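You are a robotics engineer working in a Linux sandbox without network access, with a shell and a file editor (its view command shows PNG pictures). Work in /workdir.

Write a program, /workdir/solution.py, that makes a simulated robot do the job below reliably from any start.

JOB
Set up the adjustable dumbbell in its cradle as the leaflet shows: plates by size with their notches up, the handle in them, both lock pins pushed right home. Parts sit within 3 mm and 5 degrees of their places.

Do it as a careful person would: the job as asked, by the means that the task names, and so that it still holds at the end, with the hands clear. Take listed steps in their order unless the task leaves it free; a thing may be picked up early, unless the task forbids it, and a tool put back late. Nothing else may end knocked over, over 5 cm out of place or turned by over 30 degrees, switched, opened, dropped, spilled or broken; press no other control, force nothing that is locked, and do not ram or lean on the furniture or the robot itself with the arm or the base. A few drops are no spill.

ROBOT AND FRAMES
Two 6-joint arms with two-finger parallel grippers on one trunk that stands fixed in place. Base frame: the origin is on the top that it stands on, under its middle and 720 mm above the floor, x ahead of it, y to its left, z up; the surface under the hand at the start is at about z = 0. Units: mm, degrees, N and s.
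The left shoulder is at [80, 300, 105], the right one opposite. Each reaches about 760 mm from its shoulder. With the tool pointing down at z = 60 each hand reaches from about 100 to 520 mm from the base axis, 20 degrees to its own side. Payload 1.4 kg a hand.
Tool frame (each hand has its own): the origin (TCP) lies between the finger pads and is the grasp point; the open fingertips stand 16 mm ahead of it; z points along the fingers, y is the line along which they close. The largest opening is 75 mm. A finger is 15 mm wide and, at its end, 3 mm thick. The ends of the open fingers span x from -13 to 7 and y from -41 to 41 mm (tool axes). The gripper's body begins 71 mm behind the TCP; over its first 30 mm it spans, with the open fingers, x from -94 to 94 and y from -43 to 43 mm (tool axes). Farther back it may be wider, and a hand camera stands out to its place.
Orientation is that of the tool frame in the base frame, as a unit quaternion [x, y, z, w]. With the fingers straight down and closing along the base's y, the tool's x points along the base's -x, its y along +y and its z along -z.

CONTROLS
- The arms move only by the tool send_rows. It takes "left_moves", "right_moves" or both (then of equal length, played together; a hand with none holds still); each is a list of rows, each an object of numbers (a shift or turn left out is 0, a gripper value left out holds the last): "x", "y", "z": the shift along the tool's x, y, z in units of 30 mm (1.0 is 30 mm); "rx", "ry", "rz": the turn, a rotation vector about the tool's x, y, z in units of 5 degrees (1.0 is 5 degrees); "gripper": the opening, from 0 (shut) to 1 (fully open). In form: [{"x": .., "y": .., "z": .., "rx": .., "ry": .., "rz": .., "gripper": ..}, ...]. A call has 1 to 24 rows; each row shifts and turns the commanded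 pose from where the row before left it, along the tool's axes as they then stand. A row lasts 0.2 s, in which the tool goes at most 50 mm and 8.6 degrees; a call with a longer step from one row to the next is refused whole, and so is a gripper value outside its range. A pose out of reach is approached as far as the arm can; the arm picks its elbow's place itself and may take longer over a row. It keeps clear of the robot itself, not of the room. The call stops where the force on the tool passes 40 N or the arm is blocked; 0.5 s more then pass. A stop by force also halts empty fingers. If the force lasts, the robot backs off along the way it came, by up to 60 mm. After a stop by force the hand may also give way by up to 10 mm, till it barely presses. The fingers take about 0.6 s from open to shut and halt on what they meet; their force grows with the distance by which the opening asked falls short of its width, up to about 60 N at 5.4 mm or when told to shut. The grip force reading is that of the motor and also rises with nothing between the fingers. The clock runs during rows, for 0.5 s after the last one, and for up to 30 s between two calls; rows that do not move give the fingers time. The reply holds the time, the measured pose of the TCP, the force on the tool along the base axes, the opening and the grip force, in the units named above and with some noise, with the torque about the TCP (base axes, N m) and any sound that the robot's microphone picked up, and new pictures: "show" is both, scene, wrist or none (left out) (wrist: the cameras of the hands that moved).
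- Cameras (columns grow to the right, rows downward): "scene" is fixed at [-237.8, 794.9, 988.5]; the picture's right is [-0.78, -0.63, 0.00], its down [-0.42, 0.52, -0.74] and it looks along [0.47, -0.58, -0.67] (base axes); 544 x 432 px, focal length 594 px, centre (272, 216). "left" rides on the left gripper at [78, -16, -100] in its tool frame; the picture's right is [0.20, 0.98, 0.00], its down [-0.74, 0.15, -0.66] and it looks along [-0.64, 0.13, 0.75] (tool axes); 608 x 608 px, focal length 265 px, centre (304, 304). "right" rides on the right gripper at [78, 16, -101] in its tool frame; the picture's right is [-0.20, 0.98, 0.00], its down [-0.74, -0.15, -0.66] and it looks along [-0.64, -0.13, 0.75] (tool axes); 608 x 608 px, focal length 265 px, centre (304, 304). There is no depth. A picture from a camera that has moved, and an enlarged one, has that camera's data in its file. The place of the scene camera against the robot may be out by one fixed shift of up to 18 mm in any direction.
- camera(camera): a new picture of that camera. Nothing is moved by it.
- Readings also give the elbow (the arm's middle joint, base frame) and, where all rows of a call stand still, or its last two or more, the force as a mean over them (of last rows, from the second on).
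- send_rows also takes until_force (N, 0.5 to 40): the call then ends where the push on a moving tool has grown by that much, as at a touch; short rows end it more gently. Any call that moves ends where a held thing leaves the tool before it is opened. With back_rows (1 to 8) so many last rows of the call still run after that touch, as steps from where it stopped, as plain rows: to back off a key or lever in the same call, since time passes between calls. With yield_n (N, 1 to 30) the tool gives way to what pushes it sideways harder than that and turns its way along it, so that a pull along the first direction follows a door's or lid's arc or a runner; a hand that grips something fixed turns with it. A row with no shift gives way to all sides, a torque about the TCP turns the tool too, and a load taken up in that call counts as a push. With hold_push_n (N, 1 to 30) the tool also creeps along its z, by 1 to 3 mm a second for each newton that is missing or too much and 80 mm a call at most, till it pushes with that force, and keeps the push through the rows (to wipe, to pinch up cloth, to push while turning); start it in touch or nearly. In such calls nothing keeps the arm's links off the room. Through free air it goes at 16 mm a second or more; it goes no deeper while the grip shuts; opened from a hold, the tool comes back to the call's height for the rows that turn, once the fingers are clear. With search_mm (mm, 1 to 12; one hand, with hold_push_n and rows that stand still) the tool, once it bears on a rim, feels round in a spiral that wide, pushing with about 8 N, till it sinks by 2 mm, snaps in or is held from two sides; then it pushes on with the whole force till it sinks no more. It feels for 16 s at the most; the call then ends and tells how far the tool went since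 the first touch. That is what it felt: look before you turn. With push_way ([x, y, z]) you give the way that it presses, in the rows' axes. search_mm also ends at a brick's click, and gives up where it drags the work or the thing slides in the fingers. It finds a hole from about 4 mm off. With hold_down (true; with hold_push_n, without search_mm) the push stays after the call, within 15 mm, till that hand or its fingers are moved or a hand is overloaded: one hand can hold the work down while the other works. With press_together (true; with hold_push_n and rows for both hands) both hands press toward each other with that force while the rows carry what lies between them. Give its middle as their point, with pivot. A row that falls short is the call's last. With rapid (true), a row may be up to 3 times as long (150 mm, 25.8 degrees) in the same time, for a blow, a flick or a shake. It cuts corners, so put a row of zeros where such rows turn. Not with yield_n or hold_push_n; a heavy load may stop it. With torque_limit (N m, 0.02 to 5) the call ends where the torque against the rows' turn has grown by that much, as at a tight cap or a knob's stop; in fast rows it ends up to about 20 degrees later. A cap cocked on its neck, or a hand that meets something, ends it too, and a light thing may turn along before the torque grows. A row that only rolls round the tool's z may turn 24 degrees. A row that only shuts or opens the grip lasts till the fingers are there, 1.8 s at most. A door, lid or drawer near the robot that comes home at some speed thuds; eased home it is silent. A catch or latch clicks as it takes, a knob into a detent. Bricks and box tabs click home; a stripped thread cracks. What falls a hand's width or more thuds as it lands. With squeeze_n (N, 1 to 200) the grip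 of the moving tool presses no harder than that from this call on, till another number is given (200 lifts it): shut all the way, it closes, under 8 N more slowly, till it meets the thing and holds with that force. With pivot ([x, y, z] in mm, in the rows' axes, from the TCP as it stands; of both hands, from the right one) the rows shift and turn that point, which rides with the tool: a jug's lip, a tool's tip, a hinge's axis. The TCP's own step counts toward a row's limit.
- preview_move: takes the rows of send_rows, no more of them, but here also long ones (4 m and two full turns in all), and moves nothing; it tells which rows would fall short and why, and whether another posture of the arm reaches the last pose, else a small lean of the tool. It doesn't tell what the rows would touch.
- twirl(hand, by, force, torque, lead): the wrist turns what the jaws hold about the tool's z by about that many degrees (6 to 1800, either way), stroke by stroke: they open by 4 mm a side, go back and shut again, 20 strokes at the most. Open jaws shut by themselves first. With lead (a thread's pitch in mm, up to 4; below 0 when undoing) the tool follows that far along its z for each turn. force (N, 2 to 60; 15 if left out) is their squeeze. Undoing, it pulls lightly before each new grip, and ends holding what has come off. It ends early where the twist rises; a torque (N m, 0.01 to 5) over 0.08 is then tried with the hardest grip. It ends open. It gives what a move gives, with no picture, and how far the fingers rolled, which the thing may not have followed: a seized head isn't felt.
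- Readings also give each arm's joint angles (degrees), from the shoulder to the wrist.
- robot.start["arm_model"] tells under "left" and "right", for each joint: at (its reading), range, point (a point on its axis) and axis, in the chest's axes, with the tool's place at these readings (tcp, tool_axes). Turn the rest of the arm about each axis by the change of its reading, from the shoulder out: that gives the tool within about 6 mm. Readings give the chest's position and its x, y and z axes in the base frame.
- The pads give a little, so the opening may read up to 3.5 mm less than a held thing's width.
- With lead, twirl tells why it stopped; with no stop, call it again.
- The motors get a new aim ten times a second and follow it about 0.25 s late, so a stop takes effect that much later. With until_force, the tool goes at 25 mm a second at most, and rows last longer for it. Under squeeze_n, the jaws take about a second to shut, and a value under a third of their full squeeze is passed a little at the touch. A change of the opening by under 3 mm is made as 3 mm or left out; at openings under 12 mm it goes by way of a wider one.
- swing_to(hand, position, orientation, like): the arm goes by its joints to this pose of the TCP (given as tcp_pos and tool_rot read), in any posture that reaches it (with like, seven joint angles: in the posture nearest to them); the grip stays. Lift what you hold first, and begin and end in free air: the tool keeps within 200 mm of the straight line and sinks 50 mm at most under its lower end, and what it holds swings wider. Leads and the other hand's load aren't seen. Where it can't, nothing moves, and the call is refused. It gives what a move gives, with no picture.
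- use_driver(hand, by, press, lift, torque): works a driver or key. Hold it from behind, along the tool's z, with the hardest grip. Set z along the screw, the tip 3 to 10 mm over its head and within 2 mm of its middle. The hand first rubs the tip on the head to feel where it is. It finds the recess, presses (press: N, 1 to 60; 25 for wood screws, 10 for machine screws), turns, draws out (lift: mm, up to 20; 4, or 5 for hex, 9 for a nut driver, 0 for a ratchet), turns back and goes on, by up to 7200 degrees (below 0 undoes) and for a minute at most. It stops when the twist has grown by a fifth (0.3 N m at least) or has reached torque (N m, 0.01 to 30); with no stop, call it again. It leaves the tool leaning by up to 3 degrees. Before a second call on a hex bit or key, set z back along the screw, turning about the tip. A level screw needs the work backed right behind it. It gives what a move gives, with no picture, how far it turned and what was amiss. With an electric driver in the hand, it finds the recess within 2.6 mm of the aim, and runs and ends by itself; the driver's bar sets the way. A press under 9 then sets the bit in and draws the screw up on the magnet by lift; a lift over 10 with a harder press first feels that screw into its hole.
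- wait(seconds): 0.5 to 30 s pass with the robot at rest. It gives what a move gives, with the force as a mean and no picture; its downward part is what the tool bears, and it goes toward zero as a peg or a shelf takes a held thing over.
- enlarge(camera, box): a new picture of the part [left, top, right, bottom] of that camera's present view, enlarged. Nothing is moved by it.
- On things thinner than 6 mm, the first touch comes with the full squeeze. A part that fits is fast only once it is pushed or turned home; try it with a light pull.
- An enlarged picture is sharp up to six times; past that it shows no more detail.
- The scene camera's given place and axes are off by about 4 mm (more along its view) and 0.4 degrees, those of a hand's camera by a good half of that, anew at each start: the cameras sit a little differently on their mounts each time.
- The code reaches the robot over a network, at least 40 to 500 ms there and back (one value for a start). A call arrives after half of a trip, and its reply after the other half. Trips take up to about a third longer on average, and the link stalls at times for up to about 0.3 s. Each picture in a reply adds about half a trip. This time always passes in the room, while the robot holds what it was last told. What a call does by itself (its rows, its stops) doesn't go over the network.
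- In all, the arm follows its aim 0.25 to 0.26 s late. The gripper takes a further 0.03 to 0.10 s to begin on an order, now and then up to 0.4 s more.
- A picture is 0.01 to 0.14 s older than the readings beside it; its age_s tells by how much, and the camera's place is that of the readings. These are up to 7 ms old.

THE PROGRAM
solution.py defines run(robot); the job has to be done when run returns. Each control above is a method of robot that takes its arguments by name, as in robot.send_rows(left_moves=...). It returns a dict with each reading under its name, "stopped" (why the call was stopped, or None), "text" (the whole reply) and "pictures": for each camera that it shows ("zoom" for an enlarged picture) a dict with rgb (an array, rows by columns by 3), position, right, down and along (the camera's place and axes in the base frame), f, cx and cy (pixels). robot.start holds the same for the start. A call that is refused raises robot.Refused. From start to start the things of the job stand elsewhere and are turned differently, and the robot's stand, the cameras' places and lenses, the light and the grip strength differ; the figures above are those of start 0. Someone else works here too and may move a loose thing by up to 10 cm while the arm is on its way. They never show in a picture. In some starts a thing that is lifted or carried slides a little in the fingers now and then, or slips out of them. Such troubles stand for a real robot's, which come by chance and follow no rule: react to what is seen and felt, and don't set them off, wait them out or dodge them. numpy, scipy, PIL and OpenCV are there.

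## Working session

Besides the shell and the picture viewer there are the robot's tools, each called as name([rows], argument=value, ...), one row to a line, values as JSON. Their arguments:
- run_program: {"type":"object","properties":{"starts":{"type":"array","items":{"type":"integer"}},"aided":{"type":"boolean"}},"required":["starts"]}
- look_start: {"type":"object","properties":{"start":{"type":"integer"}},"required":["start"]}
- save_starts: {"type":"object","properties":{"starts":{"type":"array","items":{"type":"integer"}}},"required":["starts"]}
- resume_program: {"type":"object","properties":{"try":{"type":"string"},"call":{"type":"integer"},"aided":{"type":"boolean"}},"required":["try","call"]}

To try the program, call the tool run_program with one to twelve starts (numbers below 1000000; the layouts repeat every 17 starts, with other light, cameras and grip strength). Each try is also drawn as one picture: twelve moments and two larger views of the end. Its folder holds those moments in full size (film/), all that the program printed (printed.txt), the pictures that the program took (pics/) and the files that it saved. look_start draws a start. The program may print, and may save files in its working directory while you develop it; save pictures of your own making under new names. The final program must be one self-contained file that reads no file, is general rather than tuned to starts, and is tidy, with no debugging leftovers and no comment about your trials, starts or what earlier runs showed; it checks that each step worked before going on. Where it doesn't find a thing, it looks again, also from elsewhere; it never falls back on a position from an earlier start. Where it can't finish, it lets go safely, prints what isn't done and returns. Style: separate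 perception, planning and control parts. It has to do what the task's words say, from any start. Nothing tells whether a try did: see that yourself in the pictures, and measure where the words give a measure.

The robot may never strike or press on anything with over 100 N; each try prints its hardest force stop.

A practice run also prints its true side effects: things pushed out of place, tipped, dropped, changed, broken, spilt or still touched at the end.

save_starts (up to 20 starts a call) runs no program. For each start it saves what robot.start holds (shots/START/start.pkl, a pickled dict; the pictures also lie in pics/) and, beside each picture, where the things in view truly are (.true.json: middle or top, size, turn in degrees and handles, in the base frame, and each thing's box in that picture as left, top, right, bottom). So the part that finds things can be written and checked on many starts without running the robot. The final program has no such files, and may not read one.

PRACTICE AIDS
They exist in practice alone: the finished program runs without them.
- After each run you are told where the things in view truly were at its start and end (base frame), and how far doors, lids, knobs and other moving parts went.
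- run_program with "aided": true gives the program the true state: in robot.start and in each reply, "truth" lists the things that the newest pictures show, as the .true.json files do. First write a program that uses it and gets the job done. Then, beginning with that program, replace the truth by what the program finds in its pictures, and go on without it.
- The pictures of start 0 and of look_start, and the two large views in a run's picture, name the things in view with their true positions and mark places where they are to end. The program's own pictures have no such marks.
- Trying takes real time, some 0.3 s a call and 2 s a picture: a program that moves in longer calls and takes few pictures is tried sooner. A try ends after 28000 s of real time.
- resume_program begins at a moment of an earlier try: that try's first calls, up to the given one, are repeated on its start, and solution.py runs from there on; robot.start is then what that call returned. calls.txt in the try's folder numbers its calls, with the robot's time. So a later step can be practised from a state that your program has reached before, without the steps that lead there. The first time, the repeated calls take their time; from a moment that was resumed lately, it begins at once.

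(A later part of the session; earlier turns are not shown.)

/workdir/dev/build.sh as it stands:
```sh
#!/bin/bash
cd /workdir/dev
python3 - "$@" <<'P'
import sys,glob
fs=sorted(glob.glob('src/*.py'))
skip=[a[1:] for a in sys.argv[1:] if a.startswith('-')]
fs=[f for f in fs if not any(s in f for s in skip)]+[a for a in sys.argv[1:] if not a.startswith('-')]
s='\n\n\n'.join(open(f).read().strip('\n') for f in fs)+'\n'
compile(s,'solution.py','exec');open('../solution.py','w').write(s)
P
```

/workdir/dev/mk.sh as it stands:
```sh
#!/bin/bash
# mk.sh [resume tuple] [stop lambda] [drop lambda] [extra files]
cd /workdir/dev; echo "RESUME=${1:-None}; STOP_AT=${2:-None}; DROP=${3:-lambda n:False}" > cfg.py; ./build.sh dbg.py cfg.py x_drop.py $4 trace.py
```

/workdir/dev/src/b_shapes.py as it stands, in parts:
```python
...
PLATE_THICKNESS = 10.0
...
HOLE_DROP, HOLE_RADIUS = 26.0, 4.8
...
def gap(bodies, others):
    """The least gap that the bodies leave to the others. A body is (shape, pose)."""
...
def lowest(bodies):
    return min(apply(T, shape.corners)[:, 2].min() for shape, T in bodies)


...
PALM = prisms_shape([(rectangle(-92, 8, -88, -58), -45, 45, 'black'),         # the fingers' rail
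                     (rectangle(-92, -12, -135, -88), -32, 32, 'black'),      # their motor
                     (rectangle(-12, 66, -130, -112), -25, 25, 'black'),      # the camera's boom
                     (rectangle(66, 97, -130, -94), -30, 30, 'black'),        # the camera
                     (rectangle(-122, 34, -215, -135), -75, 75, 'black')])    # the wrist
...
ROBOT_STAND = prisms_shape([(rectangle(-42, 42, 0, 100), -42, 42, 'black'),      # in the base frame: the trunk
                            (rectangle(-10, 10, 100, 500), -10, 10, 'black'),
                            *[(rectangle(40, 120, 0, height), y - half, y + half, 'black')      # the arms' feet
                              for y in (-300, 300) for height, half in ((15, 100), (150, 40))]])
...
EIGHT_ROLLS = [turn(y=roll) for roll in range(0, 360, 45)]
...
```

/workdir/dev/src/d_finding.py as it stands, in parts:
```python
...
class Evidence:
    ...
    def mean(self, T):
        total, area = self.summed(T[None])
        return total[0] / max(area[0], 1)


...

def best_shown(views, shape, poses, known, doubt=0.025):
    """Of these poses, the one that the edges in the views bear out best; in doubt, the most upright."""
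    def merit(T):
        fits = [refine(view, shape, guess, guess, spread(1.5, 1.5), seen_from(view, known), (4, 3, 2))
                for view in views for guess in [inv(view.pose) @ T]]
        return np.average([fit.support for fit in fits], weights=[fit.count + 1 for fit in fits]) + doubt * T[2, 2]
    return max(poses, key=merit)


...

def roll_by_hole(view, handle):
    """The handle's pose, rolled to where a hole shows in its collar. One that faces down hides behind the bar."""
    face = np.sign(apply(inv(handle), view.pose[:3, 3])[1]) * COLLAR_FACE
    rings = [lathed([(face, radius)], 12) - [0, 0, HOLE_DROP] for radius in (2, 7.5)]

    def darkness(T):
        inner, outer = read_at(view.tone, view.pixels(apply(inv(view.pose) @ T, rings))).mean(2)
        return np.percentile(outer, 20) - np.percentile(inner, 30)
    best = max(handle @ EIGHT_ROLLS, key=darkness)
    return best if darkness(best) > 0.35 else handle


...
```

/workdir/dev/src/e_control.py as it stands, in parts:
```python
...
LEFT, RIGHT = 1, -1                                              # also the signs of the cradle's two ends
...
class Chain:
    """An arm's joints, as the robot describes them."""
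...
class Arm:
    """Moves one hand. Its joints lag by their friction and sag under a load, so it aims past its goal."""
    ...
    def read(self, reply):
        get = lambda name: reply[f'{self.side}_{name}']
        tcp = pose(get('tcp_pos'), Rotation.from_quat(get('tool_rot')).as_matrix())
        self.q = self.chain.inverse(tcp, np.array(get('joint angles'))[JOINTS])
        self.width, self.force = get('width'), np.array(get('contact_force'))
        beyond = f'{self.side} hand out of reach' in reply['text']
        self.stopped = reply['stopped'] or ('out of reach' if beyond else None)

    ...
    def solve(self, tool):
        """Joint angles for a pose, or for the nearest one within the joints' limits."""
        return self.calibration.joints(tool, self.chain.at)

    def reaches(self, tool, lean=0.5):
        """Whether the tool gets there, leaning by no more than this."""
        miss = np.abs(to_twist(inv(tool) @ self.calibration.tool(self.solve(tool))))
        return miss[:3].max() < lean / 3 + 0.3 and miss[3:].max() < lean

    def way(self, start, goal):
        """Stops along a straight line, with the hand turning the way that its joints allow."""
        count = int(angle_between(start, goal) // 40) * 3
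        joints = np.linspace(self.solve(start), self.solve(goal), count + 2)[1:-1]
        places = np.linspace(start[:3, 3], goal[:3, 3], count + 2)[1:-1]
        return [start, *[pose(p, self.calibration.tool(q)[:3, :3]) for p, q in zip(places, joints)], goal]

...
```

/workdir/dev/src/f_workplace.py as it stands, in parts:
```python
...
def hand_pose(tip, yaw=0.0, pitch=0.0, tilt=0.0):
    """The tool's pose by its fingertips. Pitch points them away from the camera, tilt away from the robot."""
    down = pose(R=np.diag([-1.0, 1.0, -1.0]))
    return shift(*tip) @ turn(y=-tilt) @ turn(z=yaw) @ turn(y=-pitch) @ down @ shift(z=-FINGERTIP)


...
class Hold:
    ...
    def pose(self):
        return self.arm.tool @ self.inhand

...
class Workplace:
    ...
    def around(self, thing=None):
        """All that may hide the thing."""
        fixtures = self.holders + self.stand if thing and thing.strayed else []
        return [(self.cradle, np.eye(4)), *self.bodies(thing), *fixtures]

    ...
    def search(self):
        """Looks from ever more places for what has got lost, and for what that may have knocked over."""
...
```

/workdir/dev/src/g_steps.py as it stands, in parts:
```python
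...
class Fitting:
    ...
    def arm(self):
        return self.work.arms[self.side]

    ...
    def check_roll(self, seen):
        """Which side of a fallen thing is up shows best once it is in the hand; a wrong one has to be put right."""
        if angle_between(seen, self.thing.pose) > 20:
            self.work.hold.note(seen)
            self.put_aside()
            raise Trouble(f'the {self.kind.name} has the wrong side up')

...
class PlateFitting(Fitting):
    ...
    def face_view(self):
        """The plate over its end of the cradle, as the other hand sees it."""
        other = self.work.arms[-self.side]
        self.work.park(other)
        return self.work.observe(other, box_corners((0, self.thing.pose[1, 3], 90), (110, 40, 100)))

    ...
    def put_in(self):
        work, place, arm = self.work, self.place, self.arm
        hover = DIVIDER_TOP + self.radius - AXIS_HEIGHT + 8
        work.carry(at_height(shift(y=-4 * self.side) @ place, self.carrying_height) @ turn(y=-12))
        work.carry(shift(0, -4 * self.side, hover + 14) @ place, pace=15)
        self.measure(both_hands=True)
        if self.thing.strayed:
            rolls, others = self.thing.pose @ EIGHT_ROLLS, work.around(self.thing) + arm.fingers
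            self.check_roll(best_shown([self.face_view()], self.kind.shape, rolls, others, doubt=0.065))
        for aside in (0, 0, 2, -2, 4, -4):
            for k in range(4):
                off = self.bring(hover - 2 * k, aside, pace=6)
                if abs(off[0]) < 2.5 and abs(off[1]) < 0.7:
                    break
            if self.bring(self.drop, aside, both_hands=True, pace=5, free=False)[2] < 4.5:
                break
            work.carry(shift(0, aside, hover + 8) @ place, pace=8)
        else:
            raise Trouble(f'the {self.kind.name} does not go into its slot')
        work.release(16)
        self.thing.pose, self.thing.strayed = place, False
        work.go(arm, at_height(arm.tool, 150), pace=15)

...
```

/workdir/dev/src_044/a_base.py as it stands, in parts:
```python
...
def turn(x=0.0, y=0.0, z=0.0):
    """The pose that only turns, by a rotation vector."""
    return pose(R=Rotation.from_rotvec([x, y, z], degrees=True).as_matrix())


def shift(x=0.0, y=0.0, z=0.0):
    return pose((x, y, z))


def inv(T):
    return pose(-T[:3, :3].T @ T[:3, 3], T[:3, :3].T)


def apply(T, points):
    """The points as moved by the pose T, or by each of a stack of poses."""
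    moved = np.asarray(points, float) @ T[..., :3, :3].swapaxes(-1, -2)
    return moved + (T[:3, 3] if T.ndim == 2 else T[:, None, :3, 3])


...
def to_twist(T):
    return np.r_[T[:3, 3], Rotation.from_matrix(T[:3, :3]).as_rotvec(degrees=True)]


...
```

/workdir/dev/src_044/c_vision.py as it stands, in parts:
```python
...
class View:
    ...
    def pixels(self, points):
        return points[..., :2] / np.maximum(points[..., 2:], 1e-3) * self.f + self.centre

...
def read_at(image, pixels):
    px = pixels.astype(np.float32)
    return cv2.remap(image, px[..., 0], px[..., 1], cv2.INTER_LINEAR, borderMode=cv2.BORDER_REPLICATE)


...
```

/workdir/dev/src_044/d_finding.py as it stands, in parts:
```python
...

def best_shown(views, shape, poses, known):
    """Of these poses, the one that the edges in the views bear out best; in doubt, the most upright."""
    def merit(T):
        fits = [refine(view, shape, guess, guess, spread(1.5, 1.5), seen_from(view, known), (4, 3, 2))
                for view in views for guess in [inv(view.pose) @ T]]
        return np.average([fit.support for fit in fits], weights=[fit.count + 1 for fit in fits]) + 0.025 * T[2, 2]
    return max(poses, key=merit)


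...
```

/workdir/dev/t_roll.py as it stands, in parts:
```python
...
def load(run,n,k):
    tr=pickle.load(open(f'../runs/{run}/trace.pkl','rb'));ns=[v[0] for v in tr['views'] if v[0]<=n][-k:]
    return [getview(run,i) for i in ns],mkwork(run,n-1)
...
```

```bash
cd /workdir/dev; cp -r src src_045; python3 - <<'P'
import re
def sub(f,a,b):
    s=open(f).read(); assert s.count(a)==1,(f,a,s.count(a)); open(f,'w').write(s.replace(a,b))
sub('src/d_finding.py','def best_shown(views, shape, poses, known, doubt=0.025):','def best_shown(views, shape, poses, known):')
sub('src/d_finding.py','+ doubt * T[2, 2]','+ 0.025 * T[2, 2]')
sub('src/d_finding.py','''def roll_by_hole(view, handle):''','''def roll_by_notch(view, plate):
    """The plate's pose, rolled to where its notch and its hole stand out from its face."""
    face = np.sign(apply(inv(plate), view.pose[:3, 3])[1]) * PLATE_THICKNESS / 2
    gaps = [(x, face, z) for x in (-7, 7) for z in (14, 18, 22, 26)] + [(0, face, -HOLE_DROP)] * 2
    rolls = plate @ EIGHT_ROLLS
    tones = read_at(view.tone, view.pixels(apply(inv(view.pose) @ rolls, gaps)))
    contrast = np.minimum(np.linalg.norm(tones - np.median(tones, axis=(0, 1)), axis=2), 0.4).mean(1)
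    return rolls[contrast.argmax()] if contrast.max() > max(0.25, contrast[0] + 0.1) else plate


def roll_by_hole(view, handle):''')
sub('src/g_steps.py','''            rolls, others = self.thing.pose @ EIGHT_ROLLS, work.around(self.thing) + arm.fingers
            self.check_roll(best_shown([self.face_view()], self.kind.shape, rolls, others, doubt=0.065))
''','''            self.check_roll(roll_by_notch(self.face_view(), self.thing.pose))
''')
P
cat t_cr3.py; cat t_plan.py | head -60; ./lg.sh 045_start543 200 40
```

```text
from t_plan import *
def cases(pat):
  for f in sorted(glob.glob(pat)):
    run=f.split('/')[2]
    try: V=pickle.load(open(f,'rb'))['views']
    except Exception: continue
    for a,b,c in zip(V,V[1:],V[2:]):
        if a[3] and b[3] and not c[3] and a[3][0][0] in PLATES and a[1]==c[1]!=b[1] and c[0]==a[0]+2 and b[3][0][1][2,3]>95:
            v=getview(run,c[0]);w=mkwork(run,c[0]);col=a[3][0][0];T=b[3][0][1];hv=getview(run,b[0])
            t=min([x for x in truth_at(run,c[0]) if 'plate' in x['name']],key=lambda x:np.linalg.norm(np.subtract(x['centre'],[350,-70,0])-T[:3,3]*[1,1,1])+10*abs(x['centre'][2]-T[2,3]))['tilt']
            yield run,c[0],v,w,col,T,finger_bodies(hv.pose@inv(hv.mount),10),t
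if __name__=='__main__':
    ims=[]
    for run,n,v,w,col,T,fing,t in cases('../runs/0[34]*/trace.pkl'):
        if col=='black' or len(ims)<2:
            c=v.pixels(apply(inv(v.pose),T[:3,3]));h=v.f*75/np.linalg.norm(apply(inv(v.pose),T[:3,3]))
            im=cv2.getRectSubPix(np.uint8(255*(v.rgb[:,:,::-1]/255.)**.6),(int(2*h),int(2*h)),tuple(c));im=cv2.resize(im,(280,280));cv2.putText(im,f'{run[:3]}_{run[9:]} {n} t{t}',(4,16),0,.5,(0,255,255));ims.append(im)
    ims+=[ims[0]*0]*(-len(ims)%4);cv2.imwrite('/tmp/a.png',np.vstack([np.hstack(ims[k:k+4]) for k in range(0,len(ims),4)]))
from show import *
import time
def mkwork(run,n):
    calls,st=pickle.load(open(f'../runs/{run}/calls.pkl','rb'));key,d=state_at(run,n+1)
    w=object.__new__(Workplace);w.arms={};w.hold=None;w.lost=[];w.busy=set()
    for e,x in d['arms'].items():
        a=object.__new__(Arm);a.sign=e;a.side=SIDE_NAMES[e];a.chain=Chain(st['arm_model'][a.side],pose(st['chest position'],np.transpose(st['chest axes'])))
        a.calibration=c=Calibration(a.chain,x[2]);c.state,c.cov,c.nominal_mount,c.cradle=x[:4];w.arms[e]=a;a.width=75
        a.q=a.solve(hand_pose((-20,e*170,230),-60*e,55,20))
    K={k.name:k for k in [HANDLE,PIN,*PLATES.values()]}
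    w.cradle=Shape(d['pieces']);w.holders=[(RACK_CELL,T) for T in d['holders']];w.loose=[]
    for nm,T,s,l in d['loose']:
        t=Thing(K[nm],T);t.strayed=s;(w.lost if l else w.loose).append(t)
    return w
def desc(f,g):
    k=f.other_grasps.index(g)
    return ('face',list(product((27, 19), (10, -15, 35), (0, 180), range(45, 360, 45)))[k]) if k<84 else ('prong',list(product((35, 20, 0, 55, 72, 88, -20), (1, -1), (0,1), (1, -1)))[k-84])
if __name__=='__main__':
    for run,n,T in(('022_start114',39,from_twist([112.1,116.2,5,-29.6,-109.9,107.1])),('022_start113',50,from_twist([106.4,207.3,62,-17,0,0]))):
        w=mkwork(run,n);t=[t for t in w.loose if t.strayed][0];t.pose=T;f=PlateFitting(w,'red',1,5);a=w.arms[1];t0=time.time()
        print([(x.kind.colour,x.pose[:3,3].round()) for x in w.loose])
        R=[(w.room(a,t,g,t.pose),desc(f,g)) for g in f.other_grasps];print(time.time()-t0)
        for r in sorted(R,reverse=True)[:8]: print('  ',round(r[0],1),r[1])
        t0=time.time()
        try: g,rest=w.plan_regrasp(a,t,f.other_grasps,f.rests());print(desc(f,g),to_twist(rest).round(),time.time()-t0)
        except Trouble as e: print(e,time.time()-t0)
    g=f.other_grasps[84];print('tool z in plate',g.pose[:3,2],'tool x',g.pose[:3,0],'tip',apply(g.pose,[0,0,16]))
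SCENARIO {'3 of the right': ('late', (20, -30, 110, 0, -10, 0)), 'left lock': ('late', (-30, 140, 15, 0, 0, 0))}
 go 107 r [82. -293. 208.] err [6.7 -1.4 -49.2 -0.2 -1.8 0.2] F [-1. 0.3 -0.8] w 0.0 STOPPED stopped in row 5 (right hand): the held thing left the tool; the commanded pose is now the measured one q [
TROUBLE 108 the red plate slipped out of the fingers
 stray 118 red plate 3 ([60.2, -292.5, 43.5, -2.5, -58.3, -3.5]), [0.07, 1. , -0.01]), 'up', [-0.85, 0.07, 0.52]), 'true-est [-0.2 0.5 -0.5] y-94.0 t58')
 plan 11 grasp [26. 0. 30. -0. -145. -0.] 10.0 tool [48. -291. 82. 5. 157. -2.] rest [-40. -390. 40. -0. -0. -155.]
 go 142 r [-59. -402. 140.] err [-21.6 -9.9 21.6 71.2 29.5 -145.2] F [-0.1 -0.7 -0.5] w 26.7 STOPPED stopped in row 5 (right hand): the arm was blocked; the commanded pose is now the measured one q [-
TROUBLE 142 the right arm did not get there (stopped in row 5 (right hand): the arm was blocked; the commanded pose is now the measured one)
 go 144 r [-59. -402. 140.] err [-27.3 3.8 23.8 64.6 30.5 -136.4] F [-0.2 -0.7 0.8] w 26.7 STOPPED stopped in row 5 (right hand): the arm was blocked; the commanded pose is now the measured one q [-65
TROUBLE 144 the right arm did not get there (stopped in row 5 (right hand): the arm was blocked; the commanded pose is now the measured one)
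 go 146 r [-59. -402. 140.] err [-29.1 9.6 23.8 60.3 29.3 -129.1] F [-0.4 -0.8 -0.2] w 26.7 STOPPED stopped in row 4 (right hand): the arm was blocked; the commanded pose is now the measured one q [-6
TROUBLE 146 the right arm did not get there (stopped in row 4 (right hand): the arm was blocked; the commanded pose is now the measured one)
 plan 24 grasp [-30. 0. 26. 0. 125. 0.] 10.0 tool [-64. -404. 66. -27. 123. 14.] rest [-10. -265. 40. 0. 0. 0.]
 go 168 r [-71. -266. 171.] err [-0. 0. -82.7 0. 0. 0. ] F [0.7 -0.6 -1.3] w 26.7 STOPPED out of reach q [6. -63. 158. 26. 95. 6.]
TROUBLE 168 the right arm did not get there (out of reach)
 go 170 r [-71. -266. 171.] err [-0. 0.2 -82.3 -0. 0. 0. ] F [0.1 -0.6 -0.3] w 26.7 STOPPED out of reach q [6. -63. 158. 26. 95. 6.]
TROUBLE 170 the right arm did not get there (out of reach)
 go 172 r [-71. -266. 171.] err [0.3 -0.4 -82.1 0. -0.1 -0. ] F [1. -0.5 -0.2] w 26.7 STOPPED out of reach q [6. -63. 158. 26. 95. 6.]
TROUBLE 172 the right arm did not get there (out of reach)
 plan 14 grasp [-27. 0. 29. 0. 140. 0.] 10.0 tool [-38. -265. 69. 0. 140. 0.] rest [-10. -265. 40. 0. 0. 25.]
 go 174 r [-71. -266. 172.] err [-0.1 0.7 -81.6 -0.1 -0.3 -0.1] F [0.1 0.1 -0.2] w 26.7 STOPPED out of reach q [7. -63. 158. 26. 96. 6.]
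TROUBLE 174 the right arm did not get there (out of reach)
 plan 13 grasp [-24. 0. 31. 0. 155. 0.] 10.0 tool [-34. -265. 71. 0. 155. 0.] rest [-10. -265. 40. 0. 0. 25.]
 go 176 r [-71. -265. 172.] err [-0. 0.1 -82. -0. 0. 0. ] F [0.1 -0.5 -0.5] w 26.7 STOPPED out of reach q [7. -63. 158. 26. 96. 6.]
TROUBLE 176 the right arm did not get there (out of reach)
 plan 12 grasp [18. 0. 33. -0. -175. -0.] 10.0 tool [8. -265. 73. -0. -175. -0.] rest [-10. -265. 40. 0. 0. 25.]
 go 178 r [-71. -265. 172.] err [-0. 0. -81.9 0. -0. 0. ] F [1.5 0.2 -1.5] w 26.7 STOPPED out of reach q [7. -63. 158. 26. 96. 6.]
TROUBLE 178 the right arm did not get there (out of reach)
 plan 11 grasp [-27. 0. 29. 0. 140. 0.] 10.0 tool [-38. -265. 69. 0. 140. 0.] rest [-10. -265. 40. 0. 0. 25.]
 go 180 r [-71. -265. 172.] err [0.1 0. -81.8 -0. -0.1 -0. ] F [-0.3 -1.1 0.3] w 26.7 STOPPED out of reach q [7. -63. 158. 26. 96. 6.]
TROUBLE 180 the right arm did not get there (out of reach)
 plan 10 grasp [-24. 0. 31. 0. 155. 0.] 10.0 tool [-34. -265. 71. 0. 155. 0.] rest [-10. -265. 40. 0. 0. 25.]
 go 182 r [-70. -265. 172.] err [-0. -0.5 -81.7 -0. 0. -0.2] F [1. -0.5 0.6] w 26.7 STOPPED out of reach q [7. -63. 158. 26. 96. 6.]
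TROUBLE 182 the right arm did not get there (out of reach)
 go 183 r [-70. -266. 172.] err [0. 0. -81.7 0. 0. 0. ] F [0.4 0.6 0.7] w 26.7 STOPPED out of reach q [7. -63. 158. 26. 96. 6.]
TROUBLE 183 the right arm did not get there (out of reach)
 go 184 r [-70. -266. 172.] err [0.1 0. -81.7 0. -0. -0. ] F [0.6 0.2 0. ] w 26.7 STOPPED out of reach q [7. -63. 158. 26. 96. 6.]
TROUBLE 184 the right arm did not get there (out of reach)
 go 185 r [-70. -266. 172.] err [-0. 0. -81.6 0. -0. 0. ] F [0.3 0.6 -0.2] w 26.7 STOPPED out of reach q [7. -63. 158. 26. 96. 6.]
TROUBLE 185 the right arm did not get there (out of reach)
 go 186 r [-70. -266. 172.] err [0. 0. -81.6 0. 0. 0. ] F [0.9 0. 0.3] w 26.7 STOPPED out of reach q [7. -63. 158. 26. 96. 6.]
```

```bash
cd /workdir/dev; python3 -W ignore - <<'P'
import pickle,numpy as np
calls,st=pickle.load(open('../runs/045_start543/calls.pkl','rb'))
m=st['arm_model']['right']
for k in m: print(k,np.round(m[k],2).tolist() if not isinstance(m[k],str) else m[k])
print(type(calls),len(calls)); 
for n in range(160,170):
    c=calls[n]; print(n,[ (type(x),len(x)) if hasattr(x,'__len__') else x for x in c])
P
grep -h "out of reach q" ../runs/0[234]*/log.txt | sed 's/.*STOPPED//' | sort | uniq -c | sort -rn | head -30; sed -n '/^ plan 24/,/^TROUBLE 168/p' ../runs/045_start543/log.txt | cut -c1-200
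```

```text
at [0.47, 26.33, 0.0, 73.7, 81.73, 89.5, 0.66]
range [[-148.0, 173.0], [-88.0, 118.0], [0.0, 0.0], [2.0, 175.0], [-88.0, 88.0], [2.0, 178.0], [-118.0, 118.0]]
point [[60.0, -300.0, -40.9], [80.0, -299.8, 0.0], [80.0, -299.8, 0.0], [197.1, -298.9, 236.7], [448.8, -296.8, 253.1], [486.0, -296.5, 177.9], [445.4, -296.5, 143.8]]
axis [[0.0, 0.0, 1.0], [-0.01, 1.0, 0.0], [0.0, 0.0, 0.0], [-0.01, 1.0, 0.0], [-0.01, 1.0, 0.0], [-1.0, -0.01, 0.03], [-0.03, 0.01, -1.0]]
     17  out of reach q [  7. -63. 158.  26.  96.   6.]
     11  out of reach q [100. -79. 130.  81. 137.  45.]
     11  out of reach q [ 82.  -4. 100.  83.  90.  88.]
     11  out of reach q [ 61.  63.  35.  72. 167.  35.]
      8  out of reach q [ 65.  21.  78.  79.  76. -39.]
      7  out of reach q [ 65.  21.  79.  79.  75. -39.]
      7  out of reach q [ 65.  21.  78.  79.  75. -39.]
      4  out of reach q [ 65.  22.  79.  79.  75. -39.]
      4  out of reach q [ 65.  22.  78.  79.  75. -39.]
      3  out of reach q [ 98.  10.  83.  82. 108.  23.]
      3  out of reach q [ 65.  21.  79.  78.  75. -39.]
      3  out of reach q [  6. -63. 158.  26.  95.   6.]
      2  out of reach q [ 98.  10.  84.  81. 108.  23.]
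      1  out of reach q [101. -79. 130.  81. 137.  46.]
      1  out of reach q [ 98.  10.  85.  81. 108.  23.]
      1  out of reach q [ 98.  10.  85.  80. 108.  23.]
      1  out of reach q [ 98.   9.  86.  79. 108.  23.]
      1  out of reach q [ 98.   9.  85.  81. 107.  23.]
      1  out of reach q [ 98.   9.  85.  80. 107.  23.]
      1  out of reach q [ 97.   9.  84.  81. 107.  22.]
      1  out of reach q [ 93.  17. 124.  25. 154. -12.]
      1  out of reach q [ 65.  21.  78.  78.  75. -39.]
      1  out of reach q [ 65.  -3.  98.  76. 100. -30.]
      1  out of reach q [ 61.  63.  36.  72. 167.  35.]
      1  out of reach q [ 58.  28.  78.  81.  65. -46.]
      1  out of reach q [ 45. -85. 129.  84.  92.  27.]
      1  out of reach q [ 43.  53.  16.  83. 131.  26.]
      1  out of reach q [ 41.  52.  16.  84. 108.  21.]
      1  out of reach q [ 38.  66.  12.  83. 171.  11.]
      1  out of reach q [ 38.  62.  30.  77. 172.  27.]
 plan 24 grasp [-30.   0.  26.   0. 125.   0.] 10.0 tool [ -64. -404.   66.  -27.  123.   14.] rest [ -10. -265.   40.    0.    0.    0.]
  go 149 r [ -86. -415.  153.] err [-0.3 -2.5 -0.6 -0.6  0.1 -0.2] F [ 0.5 -1.3  0.5] w 26.7 
  orient 150 r 0.52 734 
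  sight 150 red 0.50 145 [ -23.9 -387.4   38.9   -2.    -1.6   24.1] true-est [-9.1 -4.6  1.1] y115.0 t0
  go 151 r [ -74. -410.   83.] err [ 0.4  0.4 -1.8  0.7  0.3 -0.1] F [ 0.1 -0.4  1.1] w 26.7 
  orient 152 r 0.57 446 
  sight 152 red 0.51 122 [ -24.3 -387.3   40.9   -0.8    0.1   26.5] true-est [-8.7 -4.7 -0.9] y115.0 t0
  go 153 r [ -59. -404.   72.] err [-0.3  0.7 -1.5  0.4  0.   0.1] F [-1.  -0.3  0.7] w 26.7 
  orient 154 r 0.61 426 
  sight 154 red 0.50 124 [ -24.8 -387.5   41.4   -0.5    0.1   26.5] true-est [-8.2 -4.5 -1.4] y115.0 t0
  go 155 r [ -52. -401.   65.] err [ 0.8 -0.2  2.2 -0.6 -0.3 -0.1] F [ 0.5  0.4 -1. ] w 26.7 
  grip 157 0 9.7 
  go 158 r [ -51. -401.  209.] err [-0.6  2.1 -1.9  0.   0.3 -0.2] F [ 1.2  1.4 -3.8] w 9.7 
  go 159 r [ -40. -265.  112.] err [-1.  -1.6  2.8 -0.6 -0.   0.2] F [ 0.8 -0.1 -1.6] w 9.7 
  orient 160 r 0.49 363 
  sight 160 red 0.43 88 [ -12.4 -267.5   85.6   -0.4    1.3    1. ] true-est [-7.6 -0.5  2.4] y90.0 t1
  go 161 r [ -40. -265.   87.] err [-0.1 -0.8  0.5 -0.1 -0.3  0.1] F [ 0.  -0.2 -1.6] w 9.7 
  orient 162 r 0.53 363 
  sight 162 red 0.55 87 [ -10.5 -267.    60.2   -0.1   -0.1    0.4] true-est [-7.5 -0.   2.8] y90.0 t1
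  go 163 r [ -40. -265.   75.] err [-0.1  0.1 -3.1  0.   0.9 -0.1] F [-0.6 -0.5 -2.1] w 9.7 
  go 164 r [ -40. -265.   63.] err [-0.  -0.2  1.7 -0.3 -0.1  0.4] F [ 0.3 -0.2 -1.6] w 9.7 
  grip 166 27 26.7 
  go 167 r [ -73. -266.   86.] err [ 2.5 -0.2  2.1  0.2 -0.7  0.3] F [-0.6 -0.1 -1.1] w 26.7 
  go 168 r [ -71. -266.  171.] err [ -0.    0.  -82.7   0.    0.    0. ] F [ 0.7 -0.6 -1.3] w 26.7 STOPPED out of reach q [  6. -63. 158.  26.  95.   6.]
time: 324.9
left_tcp_pos: [254.6, 361.6, 177.9]
left_tool_rot: [-0.097, 0.984, 0.008, 0.147]
left_contact_force: [0.2, 0.1, 0.8]
left_wrist_torque: [-0.03, 0.0, 0.02]
left_width: 75.0
left_gripper_force: 0.0
left_joint angles: [-18.3, -19.2, 0.0, 107.7, 74.7, 87.3, -6.7]
left_elbow: [-2.9, 278.9, 35
TROUBLE 168 the right arm did not get there (out of reach)Traceback (most recent call last):
  File "<stdin>", line 4, in <module>
    return _wrapfunc(a, 'round', decimals=decimals, out=out)
    return _wrapit(obj, method, *args, **kwds)
    result = getattr(arr, method)(*args, **kwds)
numpy._core._exceptions._UFuncOutputCastingError: Cannot cast ufunc 'multiply' output from dtype('float64') to dtype('bool') with casting rule 'same_kind'
```

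```bash
cd /workdir/dev; sed -n '165,171p' ../runs/045_start543/calls.txt | cut -c1-300; grep -n -A22 "^  go 168" ../runs/045_start543/log.txt | cut -c1-400 | tail -22; cat trace.py | head -120
```

```text
165 320.0 s send_rows
166 321.2 s send_rows
167 323.9 s send_rows
168 324.9 s send_rows
169 326.6 s send_rows
170 327.8 s send_rows
171 329.4 s send_rows
283-time: 324.9
284-left_tcp_pos: [254.6, 361.6, 177.9]
285-left_tool_rot: [-0.097, 0.984, 0.008, 0.147]
286-left_contact_force: [0.2, 0.1, 0.8]
287-left_wrist_torque: [-0.03, 0.0, 0.02]
288-left_width: 75.0
289-left_gripper_force: 0.0
290-left_joint angles: [-18.3, -19.2, 0.0, 107.7, 74.7, 87.3, -6.7]
291-left_elbow: [-2.9, 278.9, 35
292-TROUBLE 168 the right arm did not get there (out of reach)
293-== seat a red plate in slot 5 of the right end call 168 t 324.9 real 369
294-  go 169 l [-94. 379. 175.] err [-0.4  1.5 -1.7  0.6  0.3  0.4] F [-1.  -0.1 -0.6] w 75.0 
295-  go 170 r [ -71. -266.  171.] err [ -0.    0.2 -82.3  -0.    0.    0. ] F [ 0.1 -0.6 -0.3] w 26.7 STOPPED out of reach q [  6. -63. 158.  26.  95.   6.]
296-time: 327.8
297-left_tcp_pos: [255.5, 363.8, 178.0]
298-left_tool_rot: [-0.1, 0.985, 0.014, 0.143]
299-left_contact_force: [-1.2, -0.4, -0.9]
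300-left_wrist_torque: [-0.04, -0.01, -0.01]
301-left_width: 75.0
302-left_gripper_force: 0.1
303-left_joint angles: [-18.4, -18.5, 0.0, 107.2, 74.9, 87.9, -6.5]
304-left_elbow: [-0.9, 280.3
# dev-only tracing
import time as _time,traceback as _tb
_run=run;_t0=_time.time();TR={}
def _wrap(o,name,after):
    f=getattr(o,name) if not isinstance(o,dict) else o[name]
    def g(*a,**k):
        r=f(*a,**k);after(r,*a,**k);return r
    if isinstance(o,dict): o[name]=g
    else: setattr(o,name,g)
NAMES={'red':'small','blue':'medium','black':'large','orange':'dumbbell handle','yellow':'lock pin'}
def _C():
    if 'C' not in TR:
        b=inv(TR['work'].arms[1].calibration.base)[:3,3]
        if b[0]<100: return np.zeros(3)
        TR['C']=np.array([350,min((-20,-70,-120),key=lambda y:abs(y-b[1])),0.])
    return TR['C']
def _truth(shape,T):
    col=shape.pieces[0][1]
    if col not in NAMES or not robot.truth: return ''
    p=apply(T,[0,-37,0]) if col=='yellow' else T[:3,3]
    t=robot.near(NAMES[col],p+_C())
    return '' if not t else 'true-est %s y%s t%s'%((np.subtract(t['centre'],_C())-p).round(1),t.get('yaw'),t.get('tilt'))
_loc=locate
def locate(view,shape,*a,**k):
    f=_loc(view,shape,*a,**k);TR['fit']=f;TR['tried']=shape.pieces[0][1]=='grey';return f
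def _sight(f,view,shape,guess,*a,**k):
    log('  sight',robot.n,shape.pieces[0][1],'%.2f'%f.support,f.count,tw(f.pose).round(1),_truth(shape,f.pose))
    TR['views'][-1][3].append((shape.pieces[0][1],f.pose,f.support))
_wrap(globals(),'sight',_sight)
def _look(v,a,*z): TR['views'].append([robot.n,a.side,(v.pose,a.width,a.calibration.mount),[]])
_wrap(Arm,'look',_look)
def _ori(r,a,v,*x,**k):
    log('  orient',robot.n,a.side[0],'%.2f'%TR['fit'].support,TR['fit'].count,'' if r else 'FAILED') if r or TR.pop('tried',0) else None;TR['tried']=0;TR['views'][-1][2]=(v.pose,a.width,a.calibration.mount)
_wrap(Arm,'orient',_ori)
def _mv(ok,a,*s,**k):
    g=s[-1];log('  go',robot.n,a.side[0],g[:3,3].round(),'err',np.r_[a.tool[:3,3]-g[:3,3],tw(a.tool@inv(g))[3:]].round(1),'F',a.force,'w',a.width,'' if ok else 'STOPPED %s q %s'%(a.stopped,a.q.round()))
    if not ok: log(robot.last['text'][:300])
    for l in robot.last['text'].split('\n'):
        if 'sound' in l or 'heard' in l: log('   ',l)
_wrap(Arm,'move',_mv)
_wrap(Arm,'grip',lambda r,a,o,*x,**k:log('  grip',robot.n,o,a.width,[l for l in robot.last['text'].split('\n') if 'sound' in l or 'heard' in l] or ''))
_wrap(globals(),'find_all',lambda r,v,kind,*a:log(' found',kind.name,[tw(T).round().tolist() for T in r]))
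def _stray(r,views,kind,near,known,seats): log(' stray',robot.n,kind.name,len(views),None if r is None else (tw(r).round(1),'normal',r[:3,1].round(2),'up',r[:3,2].round(2),_truth(kind.shape,r)))
_wrap(globals(),'find_stray',_stray)
_wrap(Workplace,'plan_rest',lambda r,w,a,t,gs,rs:log(' plan',len(gs),'grasp',tw(r[0].pose).round(),r[0].width,'tool',tw(r[0].tool(t.pose)).round(),'rest',tw(r[1]).round()))
_att=attempt
def attempt(rb,action):
    step=action.__self__;work=TR['work']
    key=getattr(step,'name','clear')+('' if action.__name__!='put_aside' else ' abandon')
    if TR.get('skip') and key!=TR['skip']: work.seats.pop(step,0);return True
    if TR.get('skip') and TR.get('thing') is not None: step.thing=TR['thing'];work.hold and setattr(work.hold,'grasp',step.grasp)
    TR['skip']=None
    if STOP_AT and STOP_AT(key): raise Halt()
    def st():
        log('==',key,'call',robot.n,'t',robot.last.get('time'),'real %.0f'%(_time.time()-_t0))
        TR['states'][robot.n]=(key,_dump(work,step));TR['step']=step
        try: action()
        except Trouble as t: log('TROUBLE',robot.n,t);raise
    return _att(rb,st)
class Halt(Exception): pass
def _dump(w,step):
    h=w.hold;al=w.loose+w.lost;t=getattr(step,'thing',None)
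    return pickle.dumps(dict(arms={e:(a.calibration.state,a.calibration.cov,a.calibration.nominal_mount,a.calibration.cradle,a.aim,a.bias,a.load) for e,a in w.arms.items()},
      pieces=w.cradle.pieces,loose=[(t.kind.name,t.pose,t.strayed,t in w.lost) for t in al],holders=[T for _,T in w.holders],thing=al.index(t) if t in al else None,busy=[a.side for a in w.busy],hold=h and (h.arm.side,al.index(h.thing),h.inhand)))
_init=Workplace.__init__
def _winit(w,r):
    _init(w,r);TR['work']=w
    if RESUME:
        key,d=pickle.load(open('/workdir/runs/%s/trace.pkl'%RESUME[0],'rb'))['states'][RESUME[1]];d=pickle.loads(d);TR['skip']=key;robot.n=RESUME[1]
        if not isinstance(key,str):
            TR['skip']='seat a %s plate in slot %d of the %s end'%(key[1][0],key[1][2]+1,SIDE_NAMES[key[1][1]]) if key[0]=='seat_plate' else 'lay the handle in the plates' if key[0]=='seat_handle' else 'push the %s lock pin home'%SIDE_NAMES[key[1][0]]
            d['holders']=[at_height(levelled(T),0) for n,T in d['loose'] if 'plate' in n];d['loose']=[(n,T,False,False) for n,T in d['loose']];d['thing']=None
        for e,x in d['arms'].items():
            a=w.arms[e];c=a.calibration;c.state,c.cov,c.nominal_mount,c.cradle,a.aim,a.bias,a.load=x
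        K={k.name:k for k in [HANDLE,PIN,*PLATES.values()]};A={a.side:a for a in w.arms.values()}
        w.cradle=Shape(d['pieces']);w.busy={A[s] for s in d['busy']};w.holders=[(RACK_CELL,T) for T in d['holders']];al=[]
        for n,T,s,l in d['loose']:
            t=Thing(K[n],T);t.strayed=s;al.append(t);(w.lost if l else w.loose).append(t)
        TR['thing']=None if d['thing'] is None else al[d['thing']]
        if d['hold']:
            s,k,H=d['hold'][:3];w.hold=Hold(A[s],al[k],Grasp(None,0,0));w.hold.inhand=H
Workplace.__init__=_winit
def run(r):
    global robot
    robot=Rec(r);TR.update(views=[],states={})
    if RESUME: full_start(robot);robot.n=0
    try: _run(robot)
    except Halt: print('halted')
    except Exception: log(_tb.format_exc());raise
    finally:
        robot.save();pickle.dump(dict(views=TR['views'],states=TR['states']),open('trace.pkl','wb'))
        for a in TR['work'].arms.values(): log('cal',a.calibration.state[:18].round(1))
        log('END calls',robot.n,'t',robot.last.get('time'),'real %.0f'%(_time.time()-_t0))
```

```bash
cd /workdir/dev; cat > x_prev.py <<'P'
def run(robot):
    a=Arm(robot,RIGHT)
    T=a.tool
    print(T.round(2),a.q.round())
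    def rows(goal,n=4):
        tw=to_twist(inv(T)@goal)/n/np.repeat([30,5],3)
        return [dict(zip(('x','y','z','rx','ry','rz'),tw.tolist()))]*n
    for name,g in dict(up=shift(z=80)@T,upout=shift(40,0,80)@T,out=shift(40,0,0)@T,lean=pose(T[:3,3]+[0,0,80],(turn(y=20)@T)[:3,:3]),back=T@shift(z=-30)).items():
        r=robot.preview_move(right_moves=rows(g))
        print(name,{k:v for k,v in r.items() if k in('text',)} if isinstance(r,dict) else r)
    print(list(r.keys()))
P
./build.sh x_prev.py
```

```text
(no output)
```

resume_program(try="045_start543", call=167, aided=true)

```text
start 543: the program crashed; ended at 324 s after 0 calls; force stops 0; side effects: none; picture: runs/046_start543/film.png
truly, at the start (base frame, mm): large weight plate middle [455.0, 312.0, 57.0], turned -90.0 degrees; large weight plate middle [455.0, 198.0, 57.0], turned -90.0 degrees; medium weight plate middle [455.0, 350.0, 51.0], turned -90.0 degrees; medium weight plate middle [455.0, 236.0, 51.0], turned -90.0 degrees; small weight plate middle [455.0, 160.0, 45.0], turned -90.0 degrees; small weight plate middle [455.0, 274.0, 45.0], turned -90.0 degrees; lock pin middle [230.0, 268.0, 12.0], turned -1.0 degrees; large weight plate middle [455.0, -390.0, 57.0], turned -90.0 degrees; large weight plate middle [455.0, -276.0, 57.0], turned -90.0 degrees; medium weight plate middle [455.0, -238.0, 51.0], turned -90.0 degrees; medium weight plate middle [455.0, -352.0, 51.0], turned -90.0 degrees; small weight plate middle [455.0, -200.0, 45.0], turned -90.0 degrees; small weight plate middle [455.0, -314.0, 45.0], turned -90.0 degrees; lock pin middle [230.0, -308.0, 12.0], turned -179.0 degrees; dumbbell handle middle [229.0, -9.0, 40.0], turned -94.0 degrees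; steel handle weight middle [230.0, 495.0, 50.0], turned -90.0 degrees
truly, at the end (base frame, mm): large weight plate middle [455.0, 312.0, 57.0], turned -90.0 degrees; large weight plate middle [455.0, 198.0, 57.0], turned -90.0 degrees; medium weight plate middle [455.0, 350.0, 51.0], turned -90.0 degrees; medium weight plate middle [455.0, 236.0, 51.0], turned -90.0 degrees; small weight plate middle [349.0, 133.0, 62.0], turned -90.0 degrees; small weight plate middle [350.0, 119.0, 62.0], turned -90.0 degrees; lock pin middle [230.0, 268.0, 12.0], turned -1.0 degrees; large weight plate middle [455.0, -390.0, 57.0], turned -90.0 degrees; large weight plate middle [455.0, -276.0, 57.0], turned -90.0 degrees; medium weight plate middle [455.0, -238.0, 51.0], turned -90.0 degrees; medium weight plate middle [455.0, -352.0, 51.0], turned -90.0 degrees; small weight plate middle [349.0, -173.0, 62.0], turned -90.0 degrees; small weight plate middle [333.0, -286.0, 40.0], turned 90.0 degrees; lock pin middle [230.0, -308.0, 12.0], turned -179.0 degrees; dumbbell handle middle [229.0, -9.0, 40.0], turned -94.0 degrees; steel handle weight middle [230.0, 495.0, 50.0], turned -90.0 degrees
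Traceback (most recent call last):
  File "solution.py", line 2012, in run
    a=Arm(robot,RIGHT)
  File "solution.py", line 1000, in __init__
    self.wide = View(start['pictures'][side])
                     ~~~~~~~~~~~~~~~~~^^^^^^
KeyError: 'right'
```

```bash
cd /workdir/dev; cat > x_prev.py <<'P'
def run(robot):
    s=robot.start
    T=pose(s['right_tcp_pos'],Rotation.from_quat(s['right_tool_rot']).as_matrix())
    print(T.round(2),s['right_joint angles'],s['right_elbow'])
    def rows(goal,n=4):
        tw=to_twist(inv(T)@goal)/n/np.repeat([30,5],3)
        return [dict(zip(('x','y','z','rx','ry','rz'),tw.tolist()))]*n
    for name,g in dict(up=shift(z=80)@T,upout=shift(40,0,80)@T,out=shift(40,0,0)@T,lean=pose(T[:3,3]+[0,0,80],(turn(y=20)@T)[:3,:3]),back=T@shift(z=-30)).items():
        r=robot.preview_move(right_moves=rows(g))
        print(name,r['text'])
    print(list(r.keys()))
P
./build.sh x_prev.py
```

```text
(no output)
```

resume_program(try="045_start543", call=167, aided=true)

```text
start 543: the program ran to its end; ended at 326 s after 5 calls; force stops 0; side effects: none; picture: runs/047_start543/film.png
truly, at the start (base frame, mm): large weight plate middle [455.0, 312.0, 57.0], turned -90.0 degrees; large weight plate middle [455.0, 198.0, 57.0], turned -90.0 degrees; medium weight plate middle [455.0, 350.0, 51.0], turned -90.0 degrees; medium weight plate middle [455.0, 236.0, 51.0], turned -90.0 degrees; small weight plate middle [455.0, 160.0, 45.0], turned -90.0 degrees; small weight plate middle [455.0, 274.0, 45.0], turned -90.0 degrees; lock pin middle [230.0, 268.0, 12.0], turned -1.0 degrees; large weight plate middle [455.0, -390.0, 57.0], turned -90.0 degrees; large weight plate middle [455.0, -276.0, 57.0],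 turned -90.0 degrees; medium weight plate middle [455.0, -238.0, 51.0], turned -90.0 degrees; medium weight plate middle [455.0, -352.0, 51.0], turned -90.0 degrees; small weight plate middle [455.0, -200.0, 45.0], turned -90.0 degrees; small weight plate middle [455.0, -314.0, 45.0], turned -90.0 degrees; lock pin middle [230.0, -308.0, 12.0], turned -179.0 degrees; dumbbell handle middle [229.0, -9.0, 40.0], turned -94.0 degrees; steel handle weight middle [230.0, 495.0, 50.0], turned -90.0 degrees
truly, at the end (base frame, mm): large weight plate middle [455.0, 312.0, 57.0], turned -90.0 degrees; large weight plate middle [455.0, 198.0, 57.0], turned -90.0 degrees; medium weight plate middle [455.0, 350.0, 51.0], turned -90.0 degrees; medium weight plate middle [455.0, 236.0, 51.0], turned -90.0 degrees; small weight plate middle [349.0, 133.0, 62.0], turned -90.0 degrees; small weight plate middle [350.0, 119.0, 62.0], turned -90.0 degrees; lock pin middle [230.0, 268.0, 12.0], turned -1.0 degrees; large weight plate middle [455.0, -390.0, 57.0], turned -90.0 degrees; large weight plate middle [455.0, -276.0, 57.0], turned -90.0 degrees; medium weight plate middle [455.0, -238.0, 51.0], turned -90.0 degrees; medium weight plate middle [455.0, -352.0, 51.0], turned -90.0 degrees; small weight plate middle [349.0, -173.0, 62.0], turned -90.0 degrees; small weight plate middle [333.0, -286.0, 40.0], turned 90.0 degrees; lock pin middle [230.0, -308.0, 12.0], turned -179.0 degrees; dumbbell handle middle [229.0, -9.0, 40.0], turned -94.0 degrees; steel handle weight middle [230.0, 495.0, 50.0], turned -90.0 degrees
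[[-5.200e-01  2.000e-02  8.500e-01  2.768e+02]
 [ 4.000e-02  1.000e+00  0.000e+00 -2.872e+02]
 [-8.500e-01  4.000e-02 -5.200e-01  9.840e+01]
 [ 0.000e+00  0.000e+00  0.000e+00  1.000e+00]] [6.0, -62.6, 0.0, 158.3, 25.9, 94.9, 5.6] [-153.1, -322.0, 227.1]
up right hand would fall short: row 1, 2, 3, 4 (row 1: the arm would meet the robot's body; short by 20.0 mm and 0.0 degrees; another posture of the arm reaches the last pose)
upout every row is in reach
out every row is in reach
lean right hand would fall short: row 1, 2, 3, 4 (row 1: the arm would meet the robot's body; short by 20.0 mm and 5.0 degrees; another posture of the arm reaches the last pose)
back right hand would fall short: row 1, 2, 3, 4 (row 1: the arm would meet the robot's body; short by 8.0 mm and 0.0 degrees; no clear posture reaches the last pose from here; it does with the tool turned by [-8.0, 1.0, -13.0] degrees about the base axes)
['stopped', 'text', 'right hand would fall short', 'truth', 'pictures']
```

```bash
cd /workdir/dev; cat > x_prev.py <<'P'
def run(robot):
    import pickle
    s=robot.start;out=[];rng=np.random.default_rng(1)
    a=Arm(robot,RIGHT);T=a.tool
    while len(out)<700:
        g=hand_pose((rng.uniform(110,380),rng.uniform(-480,-20),rng.uniform(5,200)),rng.uniform(-150,150),rng.uniform(-40,65),rng.uniform(-20,50)*(rng.random()<.5))
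        if not a.reaches(g) or g[2,2]>-.4 or lowest([(PALM,g)])<7: continue
        W=a.way(T,g);rows=[]
        for A,B in zip(W,W[1:]):
            rows.append(dict(zip(('x','y','z','rx','ry','rz'),(to_twist(inv(A)@B)/np.repeat([30,5],3)).tolist())))
        try: r=robot.preview_move(right_moves=rows)
        except robot.Refused as e: continue
        out.append((g,a.solve(g),len(rows),r['text']))
    pickle.dump((out,s['arm_model'],s['chest position'],s['chest axes']),open('prev.pkl','wb'))
P
./build.sh x_prev.py
```

```text
(no output)
```

run_program(starts=[543], aided=true)

```text
start 543: the program ran to its end; ended at 194 s after 700 calls; force stops 0; side effects: none; picture: runs/048_start543/film.png
truly, at the start (base frame, mm): large weight plate middle [455.0, 312.0, 57.0], turned -90.0 degrees; large weight plate middle [455.0, 198.0, 57.0], turned -90.0 degrees; medium weight plate middle [455.0, 350.0, 51.0], turned -90.0 degrees; medium weight plate middle [455.0, 236.0, 51.0], turned -90.0 degrees; small weight plate middle [455.0, 160.0, 45.0], turned -90.0 degrees; small weight plate middle [455.0, 274.0, 45.0], turned -90.0 degrees; lock pin middle [230.0, 268.0, 12.0], turned -1.0 degrees; large weight plate middle [455.0, -390.0, 57.0], turned -90.0 degrees; large weight plate middle [455.0, -276.0, 57.0], turned -90.0 degrees; medium weight plate middle [455.0, -238.0, 51.0], turned -90.0 degrees; medium weight plate middle [455.0, -352.0, 51.0], turned -90.0 degrees; small weight plate middle [455.0, -200.0, 45.0], turned -90.0 degrees; small weight plate middle [455.0, -314.0, 45.0], turned -90.0 degrees; lock pin middle [230.0, -308.0, 12.0], turned -179.0 degrees; dumbbell handle middle [229.0, -9.0, 40.0], turned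 -94.0 degrees; steel handle weight middle [230.0, 495.0, 50.0], turned -90.0 degrees
truly, at the end (base frame, mm): large weight plate middle [455.0, 312.0, 57.0], turned -90.0 degrees; large weight plate middle [455.0, 198.0, 57.0], turned -90.0 degrees; medium weight plate middle [455.0, 350.0, 51.0], turned -90.0 degrees; medium weight plate middle [455.0, 236.0, 51.0], turned -90.0 degrees; small weight plate middle [455.0, 160.0, 45.0], turned -90.0 degrees; small weight plate middle [455.0, 274.0, 45.0], turned -90.0 degrees; lock pin middle [230.0, 268.0, 12.0], turned -1.0 degrees; large weight plate middle [455.0, -390.0, 57.0], turned -90.0 degrees; large weight plate middle [455.0, -276.0, 57.0], turned -90.0 degrees; medium weight plate middle [455.0, -238.0, 51.0], turned -90.0 degrees; medium weight plate middle [455.0, -352.0, 51.0], turned -90.0 degrees; small weight plate middle [455.0, -200.0, 45.0], turned -90.0 degrees; small weight plate middle [455.0, -314.0, 45.0], turned -90.0 degrees; lock pin middle [230.0, -308.0, 12.0], turned -179.0 degrees; dumbbell handle middle [229.0, -9.0, 40.0], turned -94.0 degrees; steel handle weight middle [230.0, 495.0, 50.0], turned -90.0 degrees
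```

```bash
cd /workdir/dev; ./mk.sh; cat > t_prev.py <<'P'
from show import *
import re,collections
out,am,cp,ca=pickle.load(open('../runs/048_start543/prev.pkl','rb'))
ch=Chain(am['right'],pose(cp,np.transpose(ca)))
print(collections.Counter(re.sub(r'[-\d.,\[\]]+','',t)[:170] for *_,t in out).most_common(8))
def pts(q):
    turns=Rotation.from_rotvec(ch.axes*(q-ch.at)[:,None],degrees=True).as_matrix();T=np.eye(4);P=[]
    for p,R in zip(ch.points,turns): P.append(apply(T,p));T=T@pose(p-R@p,R)
    return np.array(P)
def segd(X,a,b):
    t=np.clip((X-a)@(b-a)/((b-a)@(b-a)),0,1);return np.linalg.norm(X-a-t[:,None]*(b-a),axis=1).min()
R=[]
for g,q,n,t in out:
    rows=re.search(r'row ([\d, ]+)',t) if 'short' in t else None
    bad='body' in t and str(n) in re.findall(r'\d+',rows.group(1))
    P=pts(q);X=apply(g,PALM.wire)
    R.append((bad,'no clear' in t,gap([(PALM,g)],[(ROBOT_STAND,np.eye(4))]),segd(X,P[1],P[2]),segd(X,np.array([60,-300,0.]),np.array([75,-300,105.])),segd(X,np.array([0,0,0.]),np.array([0,0,500.])),*q.round(),*g[:3,3].round()))
R=np.array(R);np.set_printoptions(suppress=True,linewidth=170)
print(R[:,0].sum());B=R[R[:,0]>0]
print(B[np.argsort(-np.minimum(B[:,3],B[:,4]))][:25].round())
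G=R[R[:,0]==0]
print('good',np.percentile(np.minimum(G[:,3],G[:,4]),[0,1,5,10,20]))
P
python3 -W ignore t_prev.py
```

```text
[('every row is in reach', 641), ("right hand would fall short: row  (row : the arm would meet the robot's body; short by  mm and  degrees; no clear posture reaches the last pose from here; it does with th", 31), ("right hand would fall short: row  (row : the arm would meet the robot's body; short by  mm and  degrees; no clear posture reaches the last pose from here)", 15), ("right hand would fall short: row   (row : the arm would meet the robot's body; short by  mm and  degrees; no clear posture reaches the last pose from here)", 8), ("right hand would fall short: row   (row : the arm would meet the robot's body; short by  mm and  degrees; no clear posture reaches the last pose from here; it does with t", 4), ("right hand would fall short: row    (row : the arm would meet the robot's body; short by  mm and  degrees; no clear posture reaches the last pose from here)", 1)]
59.0
[[   1.    1.  -39.  127.  169.    6.  103.    4.  111.   61.  128.    1.  103.  -27.  109.]
 [   1.    1.  -22.   78.  118.   19.   95.   10.  128.   70.  106.  -27.  112. -163.   39.]
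 [   1.    1.   15.   74.  101.  390.  -80.   -7.  137.   64.   86.   51.  128. -417.   30.]
 [   1.    1.   12.   68.   77.  330.  -44.  -25.  145.   65.   90.  -92.  121. -422.   33.]
 [   1.    1.    2.   63.   69.   58.   99.  -26.  161.    8.  127.  -26.  142.  -82.   29.]
 [   1.    1.   12.   63.   74.  335.  -60.  -31.  147.   66.   79.  -96.  115. -418.   34.]
 [   1.    1.    2.   61.   67.  232.  -16.  -27.  136.   80.   78.   50.  160. -259.   94.]
 [   1.    1.    2.   55.   58.  265.  -32.  -55.  138.   75.   73.  -58.  159. -345.  111.]
 [   1.    1.    4.   48.   65.   94.   72.  -33.  148.   68.  129.   91.  162. -216.   47.]
 [   1.    1.   -2.   47.   64.   19.  105.   -7.  145.   61.  114.  -24.  118. -195.   30.]
 [   1.    1.  -12.   44.   49.  234.    6.  -27.  140.   81.   91.  -68.  137. -336.   70.]
 [   1.    1.    1.   44.   57.   78.   81.  -41.  167.   -4.   98.    5.  119.  -49.   41.]
 [   1.    1.   -9.   43.   48.  281.  -19.  -40.  139.   77.   98.  -32.  119. -369.   90.]
 [   1.    1.  -14.   41.   46.  243.    6.  -51.  141.   48.   89.   -6.  249. -283.  126.]
 [   1.    1.  -11.   39.   46.  127.   73.  -59.  145.   40.  101.    8.  144. -116.  143.]
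 [   1.    1.  -12.   34.   48.  325.  -18.  -14.  137.   59.   91.  -16.  192. -356.   41.]
 [   1.    1.   -1.   33.   44.  223.    9.  -57.  137.   61.   93.    4.  207. -284.  139.]
 [   1.    1.   15.   33.   72.  251.  -42.  -59.  135.   80.   72.  -35.  139. -334.  123.]
 [   1.    1.  -13.   33.   43.  334.  -56.  -40.  147.   39.   82.    1.  190. -453.   71.]
 [   1.    1.   -9.   33.   39.  277.  -45.  -40.  149.   62.  100.   45.  140. -379.   41.]
 [   1.    1.   -5.   32.   45.  302.  -42.  -53.  139.   66.   48.  -53.  212. -322.  130.]
 [   1.    1.  -20.   36.   32.  208.  -29.  -76.  144.   77.   64.  114.  201. -252.  155.]
 [   1.    1.   -9.   28.   36.  227.  -14.  -37.  152.   62.   94.   57.  158. -297.   22.]
 [   1.    1.  -10.   26.   37.  301.  -34.  -38.  144.   58.   82.  -27.  175. -374.   60.]
 [   1.    1.   -5.   25.   49.  328.  -42.  -14.  137.   64.   91.   -8.  145. -388.   43.]]
good [ 1.21 21.57 51.29 67.3  86.85]
```

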